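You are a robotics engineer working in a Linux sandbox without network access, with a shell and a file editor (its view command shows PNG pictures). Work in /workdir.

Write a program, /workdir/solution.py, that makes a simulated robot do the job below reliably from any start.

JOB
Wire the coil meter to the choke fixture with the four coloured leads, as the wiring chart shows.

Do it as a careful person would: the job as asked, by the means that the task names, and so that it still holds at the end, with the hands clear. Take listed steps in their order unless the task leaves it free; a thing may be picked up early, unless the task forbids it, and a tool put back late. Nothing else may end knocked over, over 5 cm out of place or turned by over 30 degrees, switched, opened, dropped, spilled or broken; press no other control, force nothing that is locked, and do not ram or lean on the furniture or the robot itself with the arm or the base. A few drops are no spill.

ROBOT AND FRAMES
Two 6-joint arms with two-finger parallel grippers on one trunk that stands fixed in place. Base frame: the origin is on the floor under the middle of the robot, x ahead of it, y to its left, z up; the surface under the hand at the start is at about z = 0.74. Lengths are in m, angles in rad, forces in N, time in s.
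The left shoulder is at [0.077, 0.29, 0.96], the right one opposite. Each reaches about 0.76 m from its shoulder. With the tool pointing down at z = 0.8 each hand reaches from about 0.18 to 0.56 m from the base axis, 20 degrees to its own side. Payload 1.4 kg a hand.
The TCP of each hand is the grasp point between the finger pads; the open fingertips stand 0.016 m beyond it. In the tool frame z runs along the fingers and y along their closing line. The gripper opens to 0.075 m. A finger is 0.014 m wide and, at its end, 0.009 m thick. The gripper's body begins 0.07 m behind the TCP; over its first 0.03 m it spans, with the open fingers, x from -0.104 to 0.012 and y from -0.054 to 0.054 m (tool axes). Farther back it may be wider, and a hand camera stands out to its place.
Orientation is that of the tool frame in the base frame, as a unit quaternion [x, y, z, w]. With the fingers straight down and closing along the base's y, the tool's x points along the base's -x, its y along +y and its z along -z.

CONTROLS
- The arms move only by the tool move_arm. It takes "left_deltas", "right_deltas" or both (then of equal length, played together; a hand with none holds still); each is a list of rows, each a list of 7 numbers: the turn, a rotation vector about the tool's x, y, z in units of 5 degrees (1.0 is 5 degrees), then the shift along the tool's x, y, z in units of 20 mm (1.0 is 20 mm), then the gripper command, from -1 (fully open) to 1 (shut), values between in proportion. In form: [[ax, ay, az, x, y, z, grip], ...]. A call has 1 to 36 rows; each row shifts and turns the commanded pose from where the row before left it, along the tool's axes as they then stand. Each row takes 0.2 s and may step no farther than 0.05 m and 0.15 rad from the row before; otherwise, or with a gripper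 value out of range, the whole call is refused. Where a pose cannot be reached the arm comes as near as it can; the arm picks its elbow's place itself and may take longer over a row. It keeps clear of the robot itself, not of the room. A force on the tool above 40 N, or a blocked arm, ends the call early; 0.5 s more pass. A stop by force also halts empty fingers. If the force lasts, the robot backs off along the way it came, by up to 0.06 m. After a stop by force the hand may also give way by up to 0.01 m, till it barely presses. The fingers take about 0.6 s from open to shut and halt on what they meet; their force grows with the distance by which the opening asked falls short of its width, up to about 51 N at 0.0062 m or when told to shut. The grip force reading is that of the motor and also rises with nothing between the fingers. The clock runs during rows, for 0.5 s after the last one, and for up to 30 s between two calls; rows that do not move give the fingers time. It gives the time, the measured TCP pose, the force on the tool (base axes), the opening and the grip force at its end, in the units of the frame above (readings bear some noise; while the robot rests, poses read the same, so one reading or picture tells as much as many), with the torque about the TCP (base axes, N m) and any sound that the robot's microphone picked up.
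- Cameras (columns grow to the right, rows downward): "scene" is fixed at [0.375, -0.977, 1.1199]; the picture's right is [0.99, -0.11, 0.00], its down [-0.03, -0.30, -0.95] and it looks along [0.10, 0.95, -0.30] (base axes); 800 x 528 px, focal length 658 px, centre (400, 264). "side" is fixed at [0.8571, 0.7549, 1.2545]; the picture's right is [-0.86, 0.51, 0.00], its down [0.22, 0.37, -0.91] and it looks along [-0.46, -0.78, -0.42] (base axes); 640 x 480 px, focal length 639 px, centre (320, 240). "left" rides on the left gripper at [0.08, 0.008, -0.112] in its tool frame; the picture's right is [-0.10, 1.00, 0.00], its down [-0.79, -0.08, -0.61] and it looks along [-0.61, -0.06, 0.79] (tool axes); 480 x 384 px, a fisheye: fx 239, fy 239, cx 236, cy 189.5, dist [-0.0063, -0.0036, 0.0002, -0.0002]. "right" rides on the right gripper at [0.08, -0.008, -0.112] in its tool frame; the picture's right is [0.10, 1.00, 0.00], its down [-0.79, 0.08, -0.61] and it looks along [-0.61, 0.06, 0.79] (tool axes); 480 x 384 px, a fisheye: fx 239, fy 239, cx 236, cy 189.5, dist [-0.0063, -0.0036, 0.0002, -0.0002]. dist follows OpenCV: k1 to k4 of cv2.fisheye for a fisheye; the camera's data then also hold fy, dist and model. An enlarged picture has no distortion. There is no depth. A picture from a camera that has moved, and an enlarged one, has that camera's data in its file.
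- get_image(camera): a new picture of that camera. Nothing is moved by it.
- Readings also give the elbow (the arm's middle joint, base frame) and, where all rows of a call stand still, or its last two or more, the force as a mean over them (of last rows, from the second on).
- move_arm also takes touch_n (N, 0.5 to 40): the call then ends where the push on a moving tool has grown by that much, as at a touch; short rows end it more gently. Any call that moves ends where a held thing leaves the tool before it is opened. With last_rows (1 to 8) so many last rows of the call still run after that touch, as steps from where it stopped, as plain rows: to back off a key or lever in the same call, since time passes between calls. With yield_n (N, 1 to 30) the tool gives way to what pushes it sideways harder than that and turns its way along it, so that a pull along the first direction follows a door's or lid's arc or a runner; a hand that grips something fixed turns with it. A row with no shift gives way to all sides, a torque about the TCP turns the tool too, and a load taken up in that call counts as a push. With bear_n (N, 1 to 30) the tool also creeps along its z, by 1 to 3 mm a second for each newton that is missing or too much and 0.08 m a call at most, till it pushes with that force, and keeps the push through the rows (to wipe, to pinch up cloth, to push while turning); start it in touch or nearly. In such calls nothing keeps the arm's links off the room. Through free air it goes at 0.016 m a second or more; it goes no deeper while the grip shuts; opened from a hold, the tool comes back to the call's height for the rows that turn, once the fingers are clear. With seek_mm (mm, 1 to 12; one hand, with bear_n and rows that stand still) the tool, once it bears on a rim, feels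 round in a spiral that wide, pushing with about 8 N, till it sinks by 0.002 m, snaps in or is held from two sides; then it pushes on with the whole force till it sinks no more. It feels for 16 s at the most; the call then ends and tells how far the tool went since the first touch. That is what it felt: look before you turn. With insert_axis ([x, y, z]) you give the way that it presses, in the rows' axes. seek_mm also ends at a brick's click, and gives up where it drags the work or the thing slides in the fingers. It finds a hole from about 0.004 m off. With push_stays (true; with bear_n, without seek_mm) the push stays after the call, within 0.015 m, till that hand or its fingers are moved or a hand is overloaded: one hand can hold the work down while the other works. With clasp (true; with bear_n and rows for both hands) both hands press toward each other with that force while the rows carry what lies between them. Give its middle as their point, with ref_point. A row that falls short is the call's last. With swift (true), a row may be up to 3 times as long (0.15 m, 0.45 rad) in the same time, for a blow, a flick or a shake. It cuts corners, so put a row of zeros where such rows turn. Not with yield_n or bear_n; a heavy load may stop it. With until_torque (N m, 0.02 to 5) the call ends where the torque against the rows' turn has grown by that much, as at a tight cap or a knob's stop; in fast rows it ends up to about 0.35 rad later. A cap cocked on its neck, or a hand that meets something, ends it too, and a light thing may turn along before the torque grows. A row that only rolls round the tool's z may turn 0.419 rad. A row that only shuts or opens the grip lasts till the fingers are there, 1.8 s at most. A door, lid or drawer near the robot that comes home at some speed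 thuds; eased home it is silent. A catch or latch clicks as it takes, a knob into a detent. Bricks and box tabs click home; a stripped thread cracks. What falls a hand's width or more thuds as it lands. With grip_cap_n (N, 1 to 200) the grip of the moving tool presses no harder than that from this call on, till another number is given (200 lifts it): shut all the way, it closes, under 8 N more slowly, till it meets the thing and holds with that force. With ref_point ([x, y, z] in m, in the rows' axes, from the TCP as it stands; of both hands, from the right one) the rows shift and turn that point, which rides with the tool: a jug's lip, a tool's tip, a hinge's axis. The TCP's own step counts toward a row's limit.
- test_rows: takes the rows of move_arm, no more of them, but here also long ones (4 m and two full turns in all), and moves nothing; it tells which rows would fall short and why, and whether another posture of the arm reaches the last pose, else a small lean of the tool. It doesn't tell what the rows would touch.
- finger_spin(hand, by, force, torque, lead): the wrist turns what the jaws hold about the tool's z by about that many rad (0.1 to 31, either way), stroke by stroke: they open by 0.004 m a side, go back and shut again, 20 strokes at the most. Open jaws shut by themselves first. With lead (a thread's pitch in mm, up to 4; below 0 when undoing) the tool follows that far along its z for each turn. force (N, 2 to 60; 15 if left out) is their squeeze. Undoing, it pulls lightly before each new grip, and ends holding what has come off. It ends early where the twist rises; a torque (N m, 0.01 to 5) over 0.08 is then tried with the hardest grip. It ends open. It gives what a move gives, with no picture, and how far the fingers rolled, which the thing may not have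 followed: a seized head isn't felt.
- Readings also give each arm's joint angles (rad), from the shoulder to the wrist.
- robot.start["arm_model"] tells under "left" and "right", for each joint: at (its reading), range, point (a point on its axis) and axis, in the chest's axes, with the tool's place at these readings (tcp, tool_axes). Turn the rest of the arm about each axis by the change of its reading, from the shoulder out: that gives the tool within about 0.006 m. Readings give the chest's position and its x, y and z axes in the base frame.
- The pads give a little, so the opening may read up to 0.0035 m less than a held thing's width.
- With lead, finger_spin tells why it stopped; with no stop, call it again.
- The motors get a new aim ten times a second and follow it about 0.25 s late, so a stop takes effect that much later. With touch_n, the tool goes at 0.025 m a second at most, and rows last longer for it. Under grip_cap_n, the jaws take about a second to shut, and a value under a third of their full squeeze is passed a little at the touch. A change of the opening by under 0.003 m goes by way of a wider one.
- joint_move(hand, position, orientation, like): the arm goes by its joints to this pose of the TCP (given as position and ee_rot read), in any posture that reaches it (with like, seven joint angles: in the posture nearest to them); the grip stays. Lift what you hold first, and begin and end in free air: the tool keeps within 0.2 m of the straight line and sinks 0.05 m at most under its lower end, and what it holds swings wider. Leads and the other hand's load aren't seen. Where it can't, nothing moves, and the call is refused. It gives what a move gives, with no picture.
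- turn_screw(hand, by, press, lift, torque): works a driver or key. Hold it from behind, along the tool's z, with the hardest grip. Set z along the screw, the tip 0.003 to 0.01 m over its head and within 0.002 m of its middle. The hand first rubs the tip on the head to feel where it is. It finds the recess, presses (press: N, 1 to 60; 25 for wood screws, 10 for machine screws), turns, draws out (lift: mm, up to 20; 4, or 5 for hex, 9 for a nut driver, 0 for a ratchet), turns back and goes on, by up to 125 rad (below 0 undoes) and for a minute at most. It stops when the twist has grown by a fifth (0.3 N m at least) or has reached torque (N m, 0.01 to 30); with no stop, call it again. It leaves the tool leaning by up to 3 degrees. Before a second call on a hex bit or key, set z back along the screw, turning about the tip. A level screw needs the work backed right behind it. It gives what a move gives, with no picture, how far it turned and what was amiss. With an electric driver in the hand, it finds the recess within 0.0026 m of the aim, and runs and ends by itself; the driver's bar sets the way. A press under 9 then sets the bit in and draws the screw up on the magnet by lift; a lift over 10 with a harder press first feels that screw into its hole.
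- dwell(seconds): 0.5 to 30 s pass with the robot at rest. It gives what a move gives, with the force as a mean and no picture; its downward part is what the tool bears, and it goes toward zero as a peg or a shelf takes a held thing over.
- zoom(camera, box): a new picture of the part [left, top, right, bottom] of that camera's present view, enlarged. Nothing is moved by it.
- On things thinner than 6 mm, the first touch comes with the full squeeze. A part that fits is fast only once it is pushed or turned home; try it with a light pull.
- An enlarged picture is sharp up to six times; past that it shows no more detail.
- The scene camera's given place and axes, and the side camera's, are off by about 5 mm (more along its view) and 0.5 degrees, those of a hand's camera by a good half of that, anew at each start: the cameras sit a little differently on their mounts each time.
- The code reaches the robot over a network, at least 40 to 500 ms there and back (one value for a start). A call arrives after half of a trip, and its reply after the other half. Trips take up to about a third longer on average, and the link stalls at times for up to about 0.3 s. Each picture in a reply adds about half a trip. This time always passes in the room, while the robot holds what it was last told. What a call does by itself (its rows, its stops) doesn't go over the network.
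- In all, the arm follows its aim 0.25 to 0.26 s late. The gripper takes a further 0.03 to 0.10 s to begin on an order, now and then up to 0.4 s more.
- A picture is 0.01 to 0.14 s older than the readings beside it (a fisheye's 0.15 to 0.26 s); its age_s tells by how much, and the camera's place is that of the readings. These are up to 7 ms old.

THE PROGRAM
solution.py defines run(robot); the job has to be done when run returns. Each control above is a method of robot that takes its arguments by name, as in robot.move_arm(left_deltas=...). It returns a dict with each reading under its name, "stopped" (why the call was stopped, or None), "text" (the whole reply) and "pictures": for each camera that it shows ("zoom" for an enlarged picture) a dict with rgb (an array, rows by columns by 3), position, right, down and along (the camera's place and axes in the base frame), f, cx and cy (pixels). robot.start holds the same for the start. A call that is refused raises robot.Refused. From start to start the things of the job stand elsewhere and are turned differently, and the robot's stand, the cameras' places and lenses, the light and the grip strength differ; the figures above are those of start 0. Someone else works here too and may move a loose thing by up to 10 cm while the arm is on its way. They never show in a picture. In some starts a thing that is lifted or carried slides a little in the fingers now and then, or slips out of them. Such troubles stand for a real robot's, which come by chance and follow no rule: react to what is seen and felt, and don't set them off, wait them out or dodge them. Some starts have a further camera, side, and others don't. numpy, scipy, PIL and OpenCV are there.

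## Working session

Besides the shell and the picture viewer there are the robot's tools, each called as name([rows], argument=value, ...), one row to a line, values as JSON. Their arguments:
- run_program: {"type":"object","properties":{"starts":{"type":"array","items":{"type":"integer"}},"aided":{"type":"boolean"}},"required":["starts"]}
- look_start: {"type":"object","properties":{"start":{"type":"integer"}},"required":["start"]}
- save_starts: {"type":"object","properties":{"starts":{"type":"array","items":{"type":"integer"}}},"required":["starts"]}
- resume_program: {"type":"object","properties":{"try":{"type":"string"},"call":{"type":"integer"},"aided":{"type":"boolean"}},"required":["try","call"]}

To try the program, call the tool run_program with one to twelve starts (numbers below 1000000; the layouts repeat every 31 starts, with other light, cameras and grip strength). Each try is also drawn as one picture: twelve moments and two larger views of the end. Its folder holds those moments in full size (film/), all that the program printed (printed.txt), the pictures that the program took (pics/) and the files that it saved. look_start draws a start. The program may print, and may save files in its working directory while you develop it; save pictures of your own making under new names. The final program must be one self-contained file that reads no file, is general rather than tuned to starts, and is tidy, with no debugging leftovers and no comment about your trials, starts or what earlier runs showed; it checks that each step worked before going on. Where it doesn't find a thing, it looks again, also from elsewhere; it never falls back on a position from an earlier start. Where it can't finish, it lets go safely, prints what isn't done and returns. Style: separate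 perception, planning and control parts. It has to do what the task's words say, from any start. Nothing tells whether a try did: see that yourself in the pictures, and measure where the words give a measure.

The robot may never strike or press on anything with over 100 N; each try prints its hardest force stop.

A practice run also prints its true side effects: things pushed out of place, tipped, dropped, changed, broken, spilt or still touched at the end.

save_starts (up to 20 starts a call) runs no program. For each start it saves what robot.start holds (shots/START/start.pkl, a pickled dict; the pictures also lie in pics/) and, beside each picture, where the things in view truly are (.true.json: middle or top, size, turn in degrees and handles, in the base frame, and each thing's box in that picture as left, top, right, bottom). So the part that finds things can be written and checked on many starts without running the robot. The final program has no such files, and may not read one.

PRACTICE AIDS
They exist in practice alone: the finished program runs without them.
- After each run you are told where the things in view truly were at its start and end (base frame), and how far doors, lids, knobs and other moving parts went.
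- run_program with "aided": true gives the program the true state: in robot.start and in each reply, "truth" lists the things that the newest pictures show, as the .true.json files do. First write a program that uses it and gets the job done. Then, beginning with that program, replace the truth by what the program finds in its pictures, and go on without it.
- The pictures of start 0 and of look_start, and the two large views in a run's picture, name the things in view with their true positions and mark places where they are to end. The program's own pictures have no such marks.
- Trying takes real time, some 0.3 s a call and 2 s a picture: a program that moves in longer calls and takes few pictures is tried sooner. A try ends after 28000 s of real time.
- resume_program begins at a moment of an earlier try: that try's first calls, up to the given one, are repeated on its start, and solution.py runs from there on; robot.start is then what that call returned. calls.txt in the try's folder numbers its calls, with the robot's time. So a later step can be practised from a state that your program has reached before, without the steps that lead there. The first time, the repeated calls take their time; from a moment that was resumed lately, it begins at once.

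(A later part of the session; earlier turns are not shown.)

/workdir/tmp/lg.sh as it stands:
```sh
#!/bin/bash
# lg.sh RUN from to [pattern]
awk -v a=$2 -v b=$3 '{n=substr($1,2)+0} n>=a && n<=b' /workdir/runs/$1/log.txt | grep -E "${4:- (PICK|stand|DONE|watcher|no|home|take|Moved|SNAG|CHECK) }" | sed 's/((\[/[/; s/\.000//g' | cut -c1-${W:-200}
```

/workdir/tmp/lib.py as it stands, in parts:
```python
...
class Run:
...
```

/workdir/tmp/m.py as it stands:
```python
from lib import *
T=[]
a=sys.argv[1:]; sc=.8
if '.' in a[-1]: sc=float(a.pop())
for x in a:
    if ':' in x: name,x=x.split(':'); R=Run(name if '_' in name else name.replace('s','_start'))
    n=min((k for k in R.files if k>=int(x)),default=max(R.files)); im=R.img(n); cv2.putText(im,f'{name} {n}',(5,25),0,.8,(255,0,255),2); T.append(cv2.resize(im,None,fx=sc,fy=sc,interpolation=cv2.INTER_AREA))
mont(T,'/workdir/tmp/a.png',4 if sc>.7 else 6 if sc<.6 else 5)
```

View /workdir/tmp/a.png

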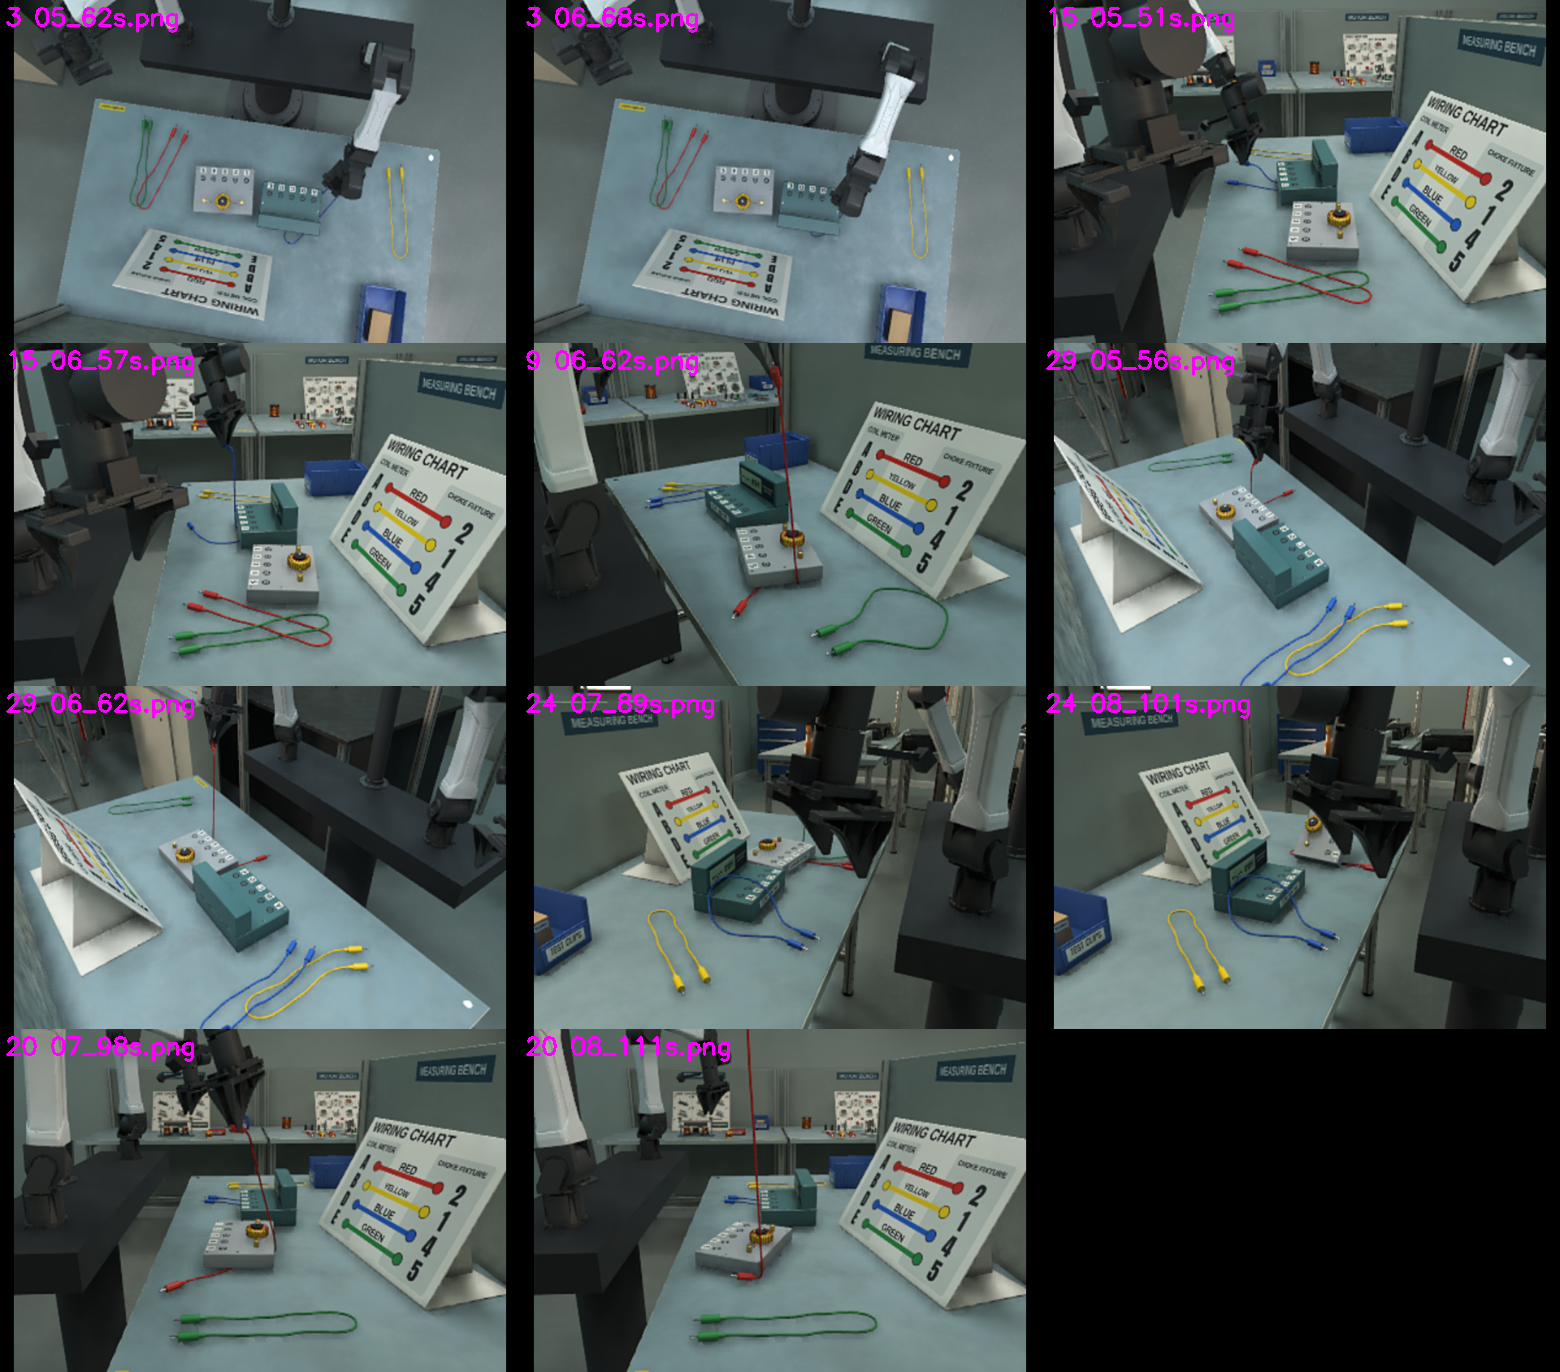

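```bash
cd /workdir/tmp; grep -n -A22 "def steadying_pose" src_v3/*.py | cut -d- -f3- ; grep -n -A28 "def hold_down" src_v3/*.py | cut -d- -f3-; grep -n -A25 "def draw_out" src_v3/p80*.py | cut -d- -f2-; W=260 ./lg.sh 022_start20 30 40 "."; W=260 ./lg.sh 022_start24 30 40 "."; cat ed.py
```

```text
src_v3/p55_grips.py:151:def steadying_pose(arm, room, box):
    """A pose with the shut fingertips on the front of a box's panel, far to this arm's side."""
    side = np.sign(arm.chain.points[0, 1])
    for aside, tilt, share in itertools.product((0.085, 0.054, 0.018), np.radians([25, 35, 45]), (1, 0.6)):
        point = box.apply([0.8 * LABEL_X, side * aside, 0])
        axes = tool_axes(share * arm.outward(point), tilt)
        tool = Pose(point + FINGER_HALF * np.sin(tilt) * UP - FINGERTIP * axes[:, 2], axes)
        if can_press(arm, room, tool.shifted(0.005 * UP), point, STEADYING_FORCE):
            return tool
    return None


def drawing_spot(arm, room, box, grip, bench):
    """A place out from a box's outer front corner, so far that a doubled lead is clear of it."""
    side = np.sign(arm.chain.points[0, 1])
    corner = box.apply([BOX_FRONT, side * BOX_HALF, BENCH + PLUG_RADIUS - box.p[2]])
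    for length, turn, askew in itertools.product((0.3, 0.27, 0.24), np.radians([110, 100, 120, 90, 80]),
                                                 np.radians([20, 40, 0])):
        spot = lying_plug(corner + length * bearing(side * turn), side * (turn + askew))
        if (spot.p[0] > bench.front + 0.04 and bench.right < spot.p[1] < bench.left
                and can_take(arm, room, spot, grip, 0.01)):
            return spot
    return None
src_v3/p80_job.py:43:    def hold_down(self, hand, kind):
        """Press a box onto the bench with shut fingers."""
        cell = self.cell
        for height in (0.08, 0.015):
            tool = steadying_pose(hand, cell.room(), cell.estimate.box(kind))
            note("HOLD", hand.side, tool and tool.p)  # DEV
            if tool is None:
                return
            if height > 0.05:
                hand.opening = hand.WIDE
                cell.cross(hand, tool.shifted(height * UP))
                cell.measure(hand, kind)
            else:
                hand.opening = 0
                hand.glide(tool.shifted(height * UP))
        hand.touch_down(tool)
        hand.press(hand.pose.apply([0, 0, FINGERTIP]), [(0, STEADYING_FORCE)])

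    def draw_out(self, colour):
        """Free a lead that is caught under a box."""
        cell, culprit = self.cell, self.boxes_for(colour)[0]
        hand = cell.hands[0 if self.homes[colour] > self.middle else 1]
        tracks = sorted(cell.locate_plugs(colour), key=lambda track: -abs(track.pose.p[1] - self.middle))
        pick = self.untried(drawing_picks(hand, cell.room(colour), tracks, cell.estimate.box(culprit), cell.bench))
        note("DRAW", colour, pick and (pick.track.pose.p, pick.grip, pick.spot.p))  # DEV
        if pick is None:
            return
        handling = Handling(cell, hand, colour)
        if not handling.take(pick.track, pick.grip):
61:    def draw_out(self, colour):
        """Free a lead that is caught under a box."""
        cell, culprit = self.cell, self.boxes_for(colour)[0]
        hand = cell.hands[0 if self.homes[colour] > self.middle else 1]
        tracks = sorted(cell.locate_plugs(colour), key=lambda track: -abs(track.pose.p[1] - self.middle))
        pick = self.untried(drawing_picks(hand, cell.room(colour), tracks, cell.estimate.box(culprit), cell.bench))
        note("DRAW", colour, pick and (pick.track.pose.p, pick.grip, pick.spot.p))  # DEV
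        if pick is None:
            return
        handling = Handling(cell, hand, colour)
        if not handling.take(pick.track, pick.grip):
            self.failed.append(pick)
            return
        cell.caught.discard(colour)
        helper = cell.other(hand)
        self.hold_down(helper, culprit)
        handling.draw(pick.spot, pick.grip)
        helper.glide(helper.pose.shifted(0.04 * UP))
        handling.let_go()
        cell.locate_box(culprit, [hand])

    def plug_in(self, handling, kind):
        """Plug in a plug held with the plugging grip, or else put it back."""
        cell, hand, colour = self.cell, handling.hand, handling.colour
        plugging, origin = Plugging(cell, hand, colour, kind), levelled(hand.pose @ handling.held)
        if not (plugging.aim_for(handling.held) and cell.carry(hand, plugging.tool_over(0.035))):
#30 52s sight blue 1 66 [-1.9 -0.9 -1.5 0.2 -0.9 0.0] [1.077 0.078 1.072 -0.053 0.721 0]
#30 52s take False 1.096 1.510 40.0 0.435 [0.324 0.189 0.745] 0.143 [0.326 0.228 0.746] -103.0 90) ([0.316 0.185 0.746] -103.0 90))
#31 54s play left 4 [0.318 0.191 0.772] strain 0.864 F (-0.500 0.500 1.300) w 0.030 
#32 54s sight blue 0.938 60 [-1.8 -0.7 -1.5 0.4 -1.2 0.0] [1.062 0.098 1.265 -0.088 0.986 0]
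#32 54s take False 0.999 1.063 17.0 0.331 [0.324 0.188 0.744] 0.081 [0.326 0.228 0.746] -103.0 90) ([0.316 0.185 0.746] -103.0 90))
#33 56s play left 5 [0.319 0.189 0.756] strain 2.3 F (-1.900 0.400 7.1) w 0.030 
#34 56s sight blue 0.871 54 [-2.0 -0.5 -1.5 0.3 -1.3 0.0] [1.2 0.1 1.7 -0.1 1.0 -0.0]
#34 56s take True 0.401 0.236 0.780 0.217 [0.324 0.188 0.744] 0.312 [0.326 0.228 0.746] -103.0 90) ([0.316 0.185 0.746] -103.0 90))
#35 58s play left 2 [0.319 0.190 0.756] strain 1.655 F (-0.700 0.800 0.500) w 0.011 
#36 60s play left 4 [0.348 0.186 0.794] strain 4.3 F (-0.700 -0.100 -0.700) w 0 
#36 60s TUG 4.3 [0.348 0.186 0.794] [-0.700 -0.100 -0.700] 0.100
#37 61s play left 1 [0.348 0.185 0.794] strain 3.7 F (0.100 -0.200 -1) w 0.026 
#38 63s play left 4 [0.348 0.185 0.822] strain 2.3 F (0.700 0 -1) w 0.026 
#38 63s go_to_see left [0.463 0.070 0.788] [0.395 0.088 0.927]
#39 65s play left 7 [0.395 0.088 0.928] strain 1.170 F (-1.400 0.100 -0.700) w 0.026 
#40 65s observe left meter False 352 [0.4 -0.4 0.2 -12.2 -7.3 -6.2] 2.5 [-1.2 1.2 -1.0 0.1 1.1 2.1] [0.463 0.070 0.013]
#40 65s go_to_see left [0.348 0.186 0.740] [0.344 0.186 0.839]
#30 48s sight red 1 68 [-0.9 -2.5 -1.4 -0.4 -1.6 0.0] [0.6 -0.0 0.6 0.0 1.3 0.0]
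#30 48s take False 1.577 3.8 40.8 0.510 [0.328 -0.089 0.744] 0.087 [0.326 -0.047 0.746] -84.0 90) ([0.331 -0.090 0.746] -84.0 90))
#31 50s play right 4 [0.322 -0.091 0.771] strain 1.433 F (-0.300 0.500 0.200) w 0.030 
#32 50s sight red 0.984 63 [-0.001 -0.031 0.626 0.073 -0.993 0] [-0.067 0.006 -0.096 0.054 0.794 0]
#32 50s take False 1.200 1.190 15.8 0.226 [0.327 -0.090 0.744] 0.286 [0.326 -0.047 0.746] -84.0 90) ([0.331 -0.090 0.746] -84.0 90))
#33 52s play right 5 [0.321 -0.090 0.756] strain 2.7 F (-0.700 -0.900 6.4) w 0.030 
#34 52s sight red 0.903 56 [-0.3 1.5 1.8 -0.0 -0.6 0.0] [0.022 -0.033 -0.032 0.041 0.475 -0]
#34 52s take True 1.481 1.683 0.260 0.383 [0.325 -0.088 0.745] 0.404 [0.326 -0.047 0.746] -84.0 90) ([0.331 -0.090 0.746] -84.0 90))
#35 54s play right 2 [0.321 -0.090 0.756] strain 1.207 F (1.300 -0.200 0.700) w 0.011 
#36 56s play right 5 [0.348 -0.084 0.800] strain 4.0 F (-0.800 0.600 -0.500) w 0 
#36 56s TUG 4.0 [0.348 -0.084 0.800] [-0.800 0.600 -0.500] 0
#37 57s play right 1 [0.348 -0.084 0.800] strain 3.0 F (-0.500 1 -0.100) w 0.026 
#38 59s play right 4 [0.346 -0.086 0.826] strain 4.5 F (-0.400 0.400 -0.300) w 0.026 
#38 59s go_to_see right [0.507 -0.014 0.774] [0.440 -0.034 0.913]
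#39 61s play right 7 [0.440 -0.034 0.916] strain 3.2 F (-3.7 -1.500 -0.700) w 0.026 
#40 61s observe right fixture False 352 [-0.4 1.4 -0.2 13.7 -5.0 12.5] 6.3 [0.4 0.6 0.5 0.6 2.2 2.9] [0.507 -0.014 -0.169]
#40 61s go_to_see right [0.348 -0.084 0.740] [0.344 -0.085 0.839]
import os
os.chdir('/workdir/src')
def sub(f,*pairs):
    s=open(f).read()
    for a,b in pairs:
        assert a in s,(f,a); s=s.replace(a,b)
    open(f,'w').write(s)
def between(f,a,b,new):
    s=open(f).read(); i=s.index(a); j=s.index(b,i) if b else len(s); open(f,'w').write(s[:i]+new+s[j:])
```

```bash
cd /workdir; cat src/p30_plugs.py
```

```text
# ======================================================================
# Perception: the fingers
# ======================================================================

# A finger's outline as its camera sees it: tool x, distance out from the pad, tool z.
FINGER_CORNERS = 1e-3 * np.array([[7.6, 15.95, -36.2], [5.9, 7.47, -11.35], [6.2, 2.58, 14.8],
                                  [6.2, 0, 14.8], [-6.7, 0, 14.8], [-28, 0, -15.2]])
FINGERTIP, FINGER_HALF = 0.0148, 0.0065
Fingers = namedtuple("Fingers", "pose width")


def finger_profile(z):
    """How thick a finger is, and how far back along the tool's x it reaches, at the tool's z."""
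    return (np.interp(z, [-0.036, -0.011, FINGERTIP], [0.016, 0.0076, 0.0026]),
            np.interp(z, [-0.054, -0.015, FINGERTIP], [-0.095, -0.028, -FINGER_HALF]))


def behind_fingers(fingers, eye, points, margin=0.0008):
    lines = points[:, None] + np.linspace(0, 0.045, 31)[:, None] * unit(eye - points)[:, None]
    x, y, z = np.moveaxis(fingers.pose.local(lines), -1, 0)
    out, (thick, rear) = np.abs(y) - fingers.width / 2, finger_profile(z)
    return np.any((out > -margin) & (out < thick + margin) & (x > rear - margin)
                  & (x < FINGER_HALF + margin) & (z < FINGERTIP + margin), axis=1)


def finger_edges(opening):
    edges = []
    for side in (-1, 1):
        corners = (FINGER_CORNERS + [0, opening / 2, 0]) * [1, side, 1]
        for k, count, out in ((0, 16, (0, side, 0)), (1, 16, (0, side, 0)), (2, 3, (0, 0, 1)),
                              (4, 16, (0, -side, 0))):
            run = corners[k + 1] - corners[k]
            edges += [(corners[k] + share * run, unit(run), out)
                      for share in np.linspace(0, 1, count + 4)[2:-2]]
    return np.array(edges).transpose(1, 0, 2)


def locate_camera(view, opening):
    """Where a hand camera truly sits, from its view of the fingers (all in the tool frame)."""
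    points, tangents, rising = finger_edges(opening)
    image = 50 * np.log(view.rgb.max(axis=2) + 15)
    _, normals = edge_normals(view, points, tangents, rising)
    ahead, sideways = unit(-view.pose.p), np.array([0.0, 1.0, 0.0])
    grid = np.stack(np.meshgrid(np.arange(-18, 19, 2), *[np.arange(-12, 13)] * 2), axis=-1)
    shifts = 1e-3 * grid.reshape(-1, 3) @ [ahead, np.cross(ahead, sideways), sideways]
    pixels = view.project(points + shifts[:, None])
    smooth = cv2.GaussianBlur(image, (0, 0), 1.5)
    contrast = sample(smooth, pixels + 2.5 * normals) - sample(smooth, pixels - 2.5 * normals)
    guess = Pose(shifts[np.clip(contrast, -20, 20).mean(axis=1).argmax()])
    fit = fit_outline(view, image,
                      lambda pose: (pose.apply(points), tangents, rising, np.ones(len(points))),
                      guess, [0.01] * 3 + [1e-5] * 3, [4, 3, 2, 1.5], 4)
    return view.pose.p - fit.pose.p if fit.met.mean() > 0.55 else None


# ======================================================================
# Perception: the plugs
# ======================================================================

# A plug's frame: origin amid its body, z along the pin, y level or along the closing line.
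PLUG_RADIUS, PLUG_HALF, SLEEVE_LENGTH, PIN_LENGTH = 0.0065, 0.015, 0.01, 0.014
COLOURS = ("red", "yellow", "blue", "green")

# What is known of a plug: its pose, the covariance of three shifts and three turns along its
# own axes, and the share of its outline that was last seen.
Track = namedtuple("Track", "pose doubt seen")


def expected(pose, shifts, turns):
    """A track from a pose and the doubt in it: three shifts, and the turns about x and y."""
    return Track(pose, np.diag(np.r_[shifts, turns, 1e-3] ** 2), 0.0)


def widened(track, shifts, turns):
    return track._replace(doubt=track.doubt + expected(track.pose, shifts, turns).doubt)


def tint(rgb, colour):
    """How strongly pixels have a lead's colour: about 50 on the lead, under 10 elsewhere."""
    r, g, b = np.moveaxis(rgb, -1, 0)
    excess = {"red": r - np.maximum(g, b) - 1.5 * np.maximum(g - b, 0),
              "yellow": np.minimum(r, g) - b - np.abs(r - g),
              "blue": b - np.maximum(r, g),
              "green": 1.3 * (g - np.maximum(r, b))}[colour]
    return (100 * np.maximum(excess, 0) / (np.maximum(np.maximum(r, g), b) + 15)).astype(np.float32)


def coloured(rgb, colour):
    """From 0 to 1: whether pixels belong to a lead of this colour."""
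    return np.clip((tint(rgb, colour) - 12) / 16, 0, 1)


def lying_plug(place, pin_heading, pitch=0.0):
    """The pose of a plug on its side, with x upwards and the pin raised by pitch."""
    pin = bearing(pin_heading)
    return Pose(place, np.column_stack([UP, np.cross(pin, UP), pin]) @ rotation([0, pitch, 0]))


def levelled(plug):
    return lying_plug(plug.p, heading(plug.R[:, 2]))


def upright_plug(socket, azimuth, gap):
    """The pose of a plug whose body is by gap over a socket, with x against the azimuth."""
    back = -bearing(azimuth)
    return Pose(socket + (gap + PLUG_HALF) * UP, np.column_stack([back, np.cross(-UP, back), -UP]))


def tip_of(plug):
    return plug.apply([0, 0, PLUG_HALF + PIN_LENGTH])


def plug_edges():
    """A plug's outline as seen from its x side: points, tangents and the way into the plug."""
    edges = []
    for across in np.array([[0, -1.0, 0], [0, 1.0, 0]]):
        edges += [(PLUG_RADIUS * across + z * UP, UP, -across)
                  for z in np.linspace(-0.9, 0.9, 20) * PLUG_HALF]
        edges += [(across * (0.004 - 0.0012 * share) - (PLUG_HALF + share * SLEEVE_LENGTH) * UP,
                   UP, -across) for share in np.linspace(0.25, 0.85, 6)]
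        for end, shares in ((1, np.linspace(0.42, 0.8, 7)), (-1, np.linspace(0.68, 0.8, 4))):
            for share in shares:
                out = share * across + [np.sqrt(1 - share ** 2), 0, 0]
                edges.append((0.92 * PLUG_RADIUS * out + end * PLUG_HALF * UP, np.cross(UP, out),
                              -end * UP))
    return np.array(edges).transpose(1, 0, 2)


PLUG_EDGES = plug_edges()


def plug_outline(eye, pose, fingers):
    """A plug's outline from an eye; parts hidden by its body or the fingers weigh nothing."""
    x, y, z = pose.local(eye)
    edges = PLUG_EDGES.copy()
    along = edges[0, :, 2]
    edges[:, along * z > 0, 0] *= -1
    beyond = (-along - PLUG_HALF) * np.hypot(x, y)
    shown = (beyond <= 0) | (beyond > 0.95 * PLUG_RADIUS * abs(z))
    points, tangents, rising = edges @ (pose.R @ rotation(np.arctan2(y, x) * UP)).T
    if fingers is not None:
        shown &= ~behind_fingers(fingers, eye, points + pose.p)
    return points + pose.p, tangents, rising, shown.astype(float)


def likely_turns(view, track):
    """Turns about a plug's x and y that its doubt allows and that look different, with their cost."""
    pose, spread = track.pose, np.sqrt(np.diag(track.doubt)[3:5])
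    ranges = [0.1 * np.arange(-n, n + 1) for n in np.minimum(30 * spread, [31, 13]).astype(int)]
    turns = np.array(list(itertools.product(*ranges)))
    costs = np.sum((turns / spread) ** 2, axis=1)
    turns, costs = turns[np.argsort(costs)], np.sort(costs)
    axes = pose.R @ Rotation.from_euler("XY", turns).as_matrix()
    looks = (view.project(pose.p + 0.02 * axes[..., 2]) - view.project(pose.p)) / view.scale_at(pose.p)
    _, firsts = np.unique(np.round(looks / 0.0018), axis=0, return_index=True)
    return [(axes[k], costs[k]) for k in firsts if costs[k] < 10]


def search_plug(view, image, track, fingers):
    """The pose within a track's doubt at which a plug's outline fits the image best.

    Colour behind the tail, and none before the pin, tell the two ends apart.
    """
    pose, scale = track.pose, view.scale_at(track.pose.p)
    middle, cell = view.project(pose.p), max(scale / 900, 1)
    slopes = (view.project(pose.apply(1e-4 * np.eye(3))) - middle).T / 1e-4
    spread = slopes @ track.doubt[:3, :3] @ slopes.T + cell ** 2 * np.eye(2)
    reach, size = int(3 * np.sqrt(spread.diagonal().max()) / cell), int(0.05 * scale / cell)
    grid = cell * np.stack(np.meshgrid(*[np.arange(-reach - size, reach + size + 1)] * 2), axis=-1)
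    patch = sample(cv2.GaussianBlur(image, (0, 0), 0.4 * cell), middle + grid)
    layers = np.array([*np.moveaxis(edge_directions(patch), -1, 0), np.clip(patch / 40, 0, 1)])
    windows = np.lib.stride_tricks.sliding_window_view(layers, (2 * reach + 1,) * 2, axis=(1, 2))
    offsets = grid[size:-size, size:-size]
    far = np.sum(offsets @ np.linalg.inv(spread) * offsets, axis=-1)
    penalty = np.float32(0.008 * far + (far > 10))
    marks = np.outer([-1, 1], np.linspace(0.024, 0.033, 4)).ravel()

    def gather(layer, pixels, weights):
        cells = np.clip(np.round((pixels - middle) / cell).astype(int) + size, 0, 2 * size)
        return np.tensordot(np.float32(weights), windows[layer, cells[:, 1], cells[:, 0]], 1)

    best, result = 0.2, None
    for axes, cost in likely_turns(view, track):
        points, tangents, rising, shown = plug_outline(view.pose.p, Pose(pose.p, axes), fingers)
        if shown.sum() < 16:
            continue
        pixels, normals = edge_normals(view, points, tangents, rising)
        score = (sum(gather(k, pixels, normals[:, k] * shown / shown.sum()) for k in (0, 1))
                 + gather(2, view.project(pose.p + np.outer(marks, axes[:, 2])), -0.04 * np.sign(marks))
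                 - penalty - 0.008 * cost)
        if score.max() > best:
            best, offset = score.max(), offsets.reshape(-1, 2)[score.argmax()]
            shift = track.doubt[:3, :3] @ slopes.T @ np.linalg.solve(spread, offset)
            result = Pose(pose.apply(shift), axes)
    return result


def sight_plug(view, colour, track, fingers=None, least=0.55):
    """A track improved by what a view shows; None if less than least of the outline is there."""
    image = np.minimum(tint(view.rgb, colour), 60)
    guess = search_plug(view, image, track, fingers)
    if guess is None:
        return None
    wide = max(2.5, 0.0018 * view.scale_at(guess.p))
    loose = np.clip(np.sqrt(np.diag(track.doubt)), [0.001] * 3 + [0.03, 0.03, 0], [0.01] * 3 + [0.2] * 3)
    fit = fit_outline(view, image, lambda pose: plug_outline(view.pose.p, pose, fingers), guess, loose,
                      [wide, 0.7 * wide, max(0.4 * wide, 2.2), 2.2], 2.0)
    seen = fit.met.sum() / max(plug_outline(view.pose.p, fit.pose, fingers)[3].sum(), 20)

    ray = fit.pose.local(view.pose.p)
    across = unit(np.cross(ray, UP))
    noise = 4 * fit.doubt + np.diag([0.0003] * 3 + [0.012] * 3) ** 2
    noise[:3, :3] += 0.03 ** 2 * np.outer(ray, ray)
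    noise[3:, 3:] += 0.25 ** 2 * np.outer(across, across)
    change = np.eye(6)
    change[:3, :3] = fit.pose.R.T @ track.pose.R
    doubt = change @ track.doubt @ change.T
    x, y, z = track.pose.R.T @ fit.pose.R[:, 2]
    miss = np.r_[(fit.pose.p - track.pose.p) @ fit.pose.R, np.arctan2(-y, z), np.arcsin(x), 0]
    kept = noise @ np.linalg.inv(doubt + noise)
    back = -kept @ miss
    note("sight", colour, seen, int(fit.met.sum()), miss * [1e3, 1e3, 1e3, 57.3, 57.3, 0], back * [1e3, 1e3, 1e3, 57.3, 57.3, 0])  # DEV
    if seen < least:
        return None
    return Track(fit.pose @ Pose(back[:3], rotation(back[3:])), kept @ doubt, seen)


def thick_spots(view, colour):
    """Rays to where a view from above shows a lead's colour as thick as a plug, thickest first."""
    plan = Plan(view, BENCH + PLUG_RADIUS, 0.0016)
    mask = plan.of(coloured(view.rgb, colour)) * plan.valid
    narrow, wide = (cv2.GaussianBlur(mask, (0, 0), blur / plan.cell) for blur in (0.005, 0.016))
    cells = peaks(np.where(wide < 0.6, narrow + 0.3 * wide, 0), 0.01 / plan.cell, 0.55)
    return [unit(plan.points[cell] - view.pose.p) for cell in cells[:8]]


def plug_near(view, colour, place, depth_doubt, pitch_doubt, least):
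    """The plug, lying any way round, whose middle a view shows at about this place; or None."""
    prior = expected(lying_plug(place, 0), [0.003] * 3, [3, pitch_doubt])
    ray = unit(prior.pose.local(view.pose.p))
    prior.doubt[:3, :3] += depth_doubt ** 2 * np.outer(ray, ray)
    return sight_plug(view, colour, prior, least=least)


def cable_points(view, colour):
    """Where a view from above shows a lead, as points on the bench."""
    mask = coloured(view.rgb, colour) > 0.4
    points = view.on_level(np.argwhere(mask)[:, ::-1], BENCH)
    return 0.004 * np.unique(np.round(points / 0.004), axis=0)


def cable_runs(points, plugs):
    """The unbroken runs of cable points that lead away from some plugs."""
    near = points[np.linalg.norm(points - plugs[0], axis=1) < 0.36]
    labels = fclusterdata(np.vstack([plugs, near])[:, :2], 0.013, "distance")
    return [run for label in set(labels[:len(plugs)]) if len(run := near[labels[len(plugs):] == label])]


def standing_gap(view, colour, socket, fingers=None):
    """How far the body of the plug in a socket is above the panel; None if there is none."""
    plug = upright_plug(socket, heading(socket - view.pose.p), 0.003)
    track = sight_plug(view, colour, expected(plug, [0.0004, 0.0008, 0.004], [0.02, 0.02]), fingers, 0.45)
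    return None if track is None else track.pose.p[2] - PLUG_HALF - socket[2]


def distinct(tracks):
    """The tracks that are not None, and of those that show the same plug only the first."""
    kept = []
    for track in filter(None, tracks):
        if all(np.linalg.norm(track.pose.p - other.pose.p) > 0.011 for other in kept):
            kept.append(track)
    return kept
```

```bash
cd /workdir/tmp; grep observe ../runs/022_start20/log.txt | cut -c1-200; grep observe ../runs/022_start24/log.txt | cut -c1-200; python - <<'E'
from lib import *
for n,k in (('022_start20',(9,11,40,43,46)),('022_start24',(18,20,40,43))):
    R=Run(n)
    for c in k:
        r=R.rec[c]
        print(n,c,[(t['name'],np.round(t['centre'],3).tolist(),t.get('yaw')) for t in r['truth'] if 'meter' in t['name'] or 'fixture' in t['name'] or 'plug' in t['name'] and ('blue' if '20' in n else 'red') in t['name']])
E
cat ../src/p45_estimate.py; python m.py 022s20:34 40 43 022s24:34 40 43 0.8
```

```text
#3 0s observe left meter True 298 [0.1 -0.0 -0.1 -0.5 -3.8 -0.3] 0.481 [0.528 -0.023 0.420 -0.646 1.121 0.018] [0.452 0.052 -0.055]
#6 0s observe right fixture True 335 [0.1 0.0 -0.1 2.5 -8.2 1.2] 1.322 [0.1 -1.2 0.9 -2.0 -0.0 -0.2] [0.386 -0.163 -0.073]
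#9 11s observe left fixture False 352 [-0.2 0.4 -1.0 1.9 5.6 -0.1] 3.0 [-0.2 1.5 -1.3 -0.1 1.0 0.4] [0.386 -0.168 -0.096]
#11 15s observe left meter False 352 [0.4 -1.1 0.7 -10.3 -5.8 -10.3] 6.4 [-0.2 1.5 -1.4 0.2 1.2 2.4] [0.461 0.064 0.001]
#18 30s observe right meter False 352 [0.1 0.1 -1.2 3.8 -7.0 4.2] 4.9 [0.0 0.8 -1.2 -1.3 0.2 -1.4] [0.463 0.068 0.011]
#20 34s observe right fixture False 352 [-0.4 0.7 -0.3 12.5 -4.2 11.6] 5.8 [0.2 0.6 -0.8 -1.9 0.0 -1.4] [0.393 -0.160 -0.052]
#40 65s observe left meter False 352 [0.4 -0.4 0.2 -12.2 -7.3 -6.2] 2.5 [-1.2 1.2 -1.0 0.1 1.1 2.1] [0.463 0.070 0.013]
#86 140s observe right fixture False 339 [16.8 3.2 -0.9 -7.5 -24.3 177.3] 2542.7 [0.3 0.3 -0.9 -1.5 -2.2 -3.4] [0.373 -0.152 -0.195]
#86 140s observe right fixture True 339 [0.7 0.3 -0.1 5.2 -9.4 2.8] 1.049 [0.1 0.5 -0.7 -2.0 -0.0 -1.6] [0.363 -0.163 -0.417]
#3 0s observe left meter True 351 [0.1 0.0 -0.1 1.2 -1.9 0.9] 0.444 [0.7 0.0 0.2 -0.3 1.5 0.1] [0.505 0.190 -0.107]
#6 0s observe right fixture True 268 [0.3 0.0 -0.5 0.1 -6.4 0.8] 1.580 [0.7 0.8 0.4 -0.4 1.7 0.1] [0.503 0.008 -0.122]
#9 11s observe left fixture False 181 [-0.2 0.3 -1.7 4.8 38.4 -3.7] 7.0 [-0.4 0.9 -0.8 0.5 1.5 1.2] [0.512 -0.013 -0.196]
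#11 14s observe left meter False 351 [0.6 -1.4 0.8 -16.5 -13.1 -15.8] 20.2 [-0.5 0.5 -0.4 0.9 1.8 5.0] [0.504 0.222 -0.002]
#18 30s observe right meter False 337 [0.7 0.3 -1.2 -2.2 6.8 -4.7] 16.2 [0.4 1.1 -0.3 1.1 2.8 2.2] [0.501 0.218 -0.006]
#20 34s observe right fixture False 352 [-0.4 2.5 -0.4 18.4 -2.0 20.1] 19.4 [0.4 0.7 0.4 0.8 2.4 2.8] [0.507 -0.014 -0.163]
#40 61s observe right fixture False 352 [-0.4 1.4 -0.2 13.7 -5.0 12.5] 6.3 [0.4 0.6 0.5 0.6 2.2 2.9] [0.507 -0.014 -0.169]
#85 129s observe right fixture False 350 [43.7 68.7 -5.1 -119.3 31.6 -173.2] 7365.2 [-0.2 -2.1 2.2 -2.3 1.3 8.0] [0.495 -0.058 -0.190]
#85 129s observe right fixture True 350 [1.1 -0.7 -0.7 -26.1 -16.3 -9.8] 10.3 [0.5 0.6 0.3 0.9 2.6 2.8] [0.452 -0.146 0.057]
022_start20 9 [('blue plug', [0.326, 0.228, 0.746], -103.0), ('blue plug', [0.316, 0.185, 0.746], -103.0), ('choke fixture', [0.415, -0.165, 0.772], -94.0), ('coil meter', [0.488, 0.065, 0.794], -90.0)]
022_start20 11 [('blue plug', [0.326, 0.228, 0.746], -103.0), ('blue plug', [0.316, 0.185, 0.746], -103.0), ('coil meter', [0.488, 0.065, 0.794], -90.0), ('choke fixture', [0.415, -0.165, 0.772], -94.0)]
022_start20 40 [('blue plug', [0.326, 0.228, 0.746], -103.0), ('blue plug', [0.317, 0.189, 0.747], -104.0), ('coil meter', [0.488, 0.065, 0.794], -90.0), ('choke fixture', [0.415, -0.165, 0.772], -94.0)]
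022_start20 43 [('blue plug', [0.326, 0.228, 0.746], -103.0), ('blue plug', [0.317, 0.189, 0.747], -104.0), ('coil meter', [0.488, 0.065, 0.794], -90.0), ('choke fixture', [0.415, -0.165, 0.772], -94.0)]
022_start20 46 [('blue plug', [0.326, 0.228, 0.746], -103.0), ('blue plug', [0.317, 0.189, 0.747], -104.0), ('choke fixture', [0.415, -0.165, 0.772], -94.0)]
022_start24 18 [('red plug', [0.326, -0.047, 0.746], -84.0), ('red plug', [0.331, -0.09, 0.746], -84.0), ('coil meter', [0.538, 0.215, 0.794], -90.0), ('choke fixture', [0.544, -0.023, 0.773], -100.0)]
022_start24 20 [('red plug', [0.326, -0.047, 0.746], -84.0), ('red plug', [0.331, -0.09, 0.746], -84.0), ('choke fixture', [0.544, -0.023, 0.773], -100.0), ('coil meter', [0.538, 0.215, 0.794], -90.0)]
022_start24 40 [('red plug', [0.326, -0.047, 0.747], -84.0), ('red plug', [0.33, -0.08, 0.747], -89.0), ('choke fixture', [0.544, -0.023, 0.773], -100.0), ('coil meter', [0.538, 0.215, 0.794], -90.0)]
022_start24 43 [('red plug', [0.326, -0.047, 0.747], -84.0), ('red plug', [0.33, -0.08, 0.747], -89.0), ('choke fixture', [0.544, -0.023, 0.773], -100.0), ('coil meter', [0.538, 0.215, 0.794], -90.0)]


# ======================================================================
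# Perception: where the hands and the boxes truly are
# ======================================================================

class Estimate:
    """A Kalman filter for the offset in each joint's reading and for the place of each box.

    The boxes stand level and at known heights, so every sighting of one also tells how the
    hand that saw it is truly placed.
    """

    SLOTS = {"left": np.arange(0, 6), "right": np.arange(6, 12),
             METER: np.arange(12, 15), FIXTURE: np.arange(15, 18)}

    def __init__(self):
        self.state, self.doubt, self.found = np.zeros(18), np.eye(18), set()

    def add_arm(self, side, chain, reading):
        shift = chain.jacobian(reading, chain.pose(reading).p)[:3]
        self.doubt[np.ix_(*[self.SLOTS[side]] * 2)] = np.linalg.inv(
            np.eye(6) / 0.05 ** 2 + shift.T @ shift / 0.008 ** 2)

    def offsets(self, side):
        return self.state[self.SLOTS[side]]

    def box(self, kind):
        x, y, yaw = self.state[self.SLOTS[kind]]
        return Pose([x, y, kind.top], rotation(yaw * UP))

    def observe(self, side, chain, reading, kind, sighting):
        """Take in a sighting, given in the tool frame; False if it cannot be true."""
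        arm, box = self.SLOTS[side], self.SLOTS[kind]
        for moved in (False, True)[kind not in self.found:]:
            prior, doubt = self.state.copy(), self.doubt.copy()
            doubt[arm, arm] += 0.001 ** 2
            doubt[box, box] += np.array([0.0004, 0.0004, 0.003]) ** 2
            if moved:
                seen = chain.pose(reading + prior[arm]) @ sighting.pose
                prior[box] = *seen.p[:2], heading(seen.R[:, 0])
                doubt[box], doubt[:, box] = 0, 0
                doubt[box, box] = 1
            state = prior
            for _ in range(3):
                seen = chain.pose(reading + state[arm]) @ sighting.pose
                x, y, yaw = state[box]
                miss = np.r_[[x, y, kind.top] - seen.p, rotation_vector(rotation(yaw * UP) @ seen.R.T)]
                slopes = np.zeros((6, 18))
                slopes[:, arm] = chain.jacobian(reading + state[arm], seen.p)
                slopes[[0, 1, 5], box] = -1
                axes = np.kron(np.eye(2), seen.R)
                noise = (9 * axes @ sighting.doubt @ axes.T + np.diag([0.0007] * 3 + [0.004] * 3) ** 2
                         + 0.002 ** 2 * slopes[:, arm] @ slopes[:, arm].T)
                surprise = miss + slopes @ (state - prior)
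                weight = np.linalg.inv(slopes @ doubt @ slopes.T + noise)
                gain = doubt @ slopes.T @ weight
                state = prior + gain @ surprise
            note("observe", side, kind.name, moved, sighting.met, miss * 1e3, surprise @ weight @ surprise, state[arm] * 57.3, state[box])  # DEV
            if surprise @ weight @ surprise < 35:
                self.state, self.doubt = state, doubt - gain @ slopes @ doubt
                self.found.add(kind)
                return True
        return False
```

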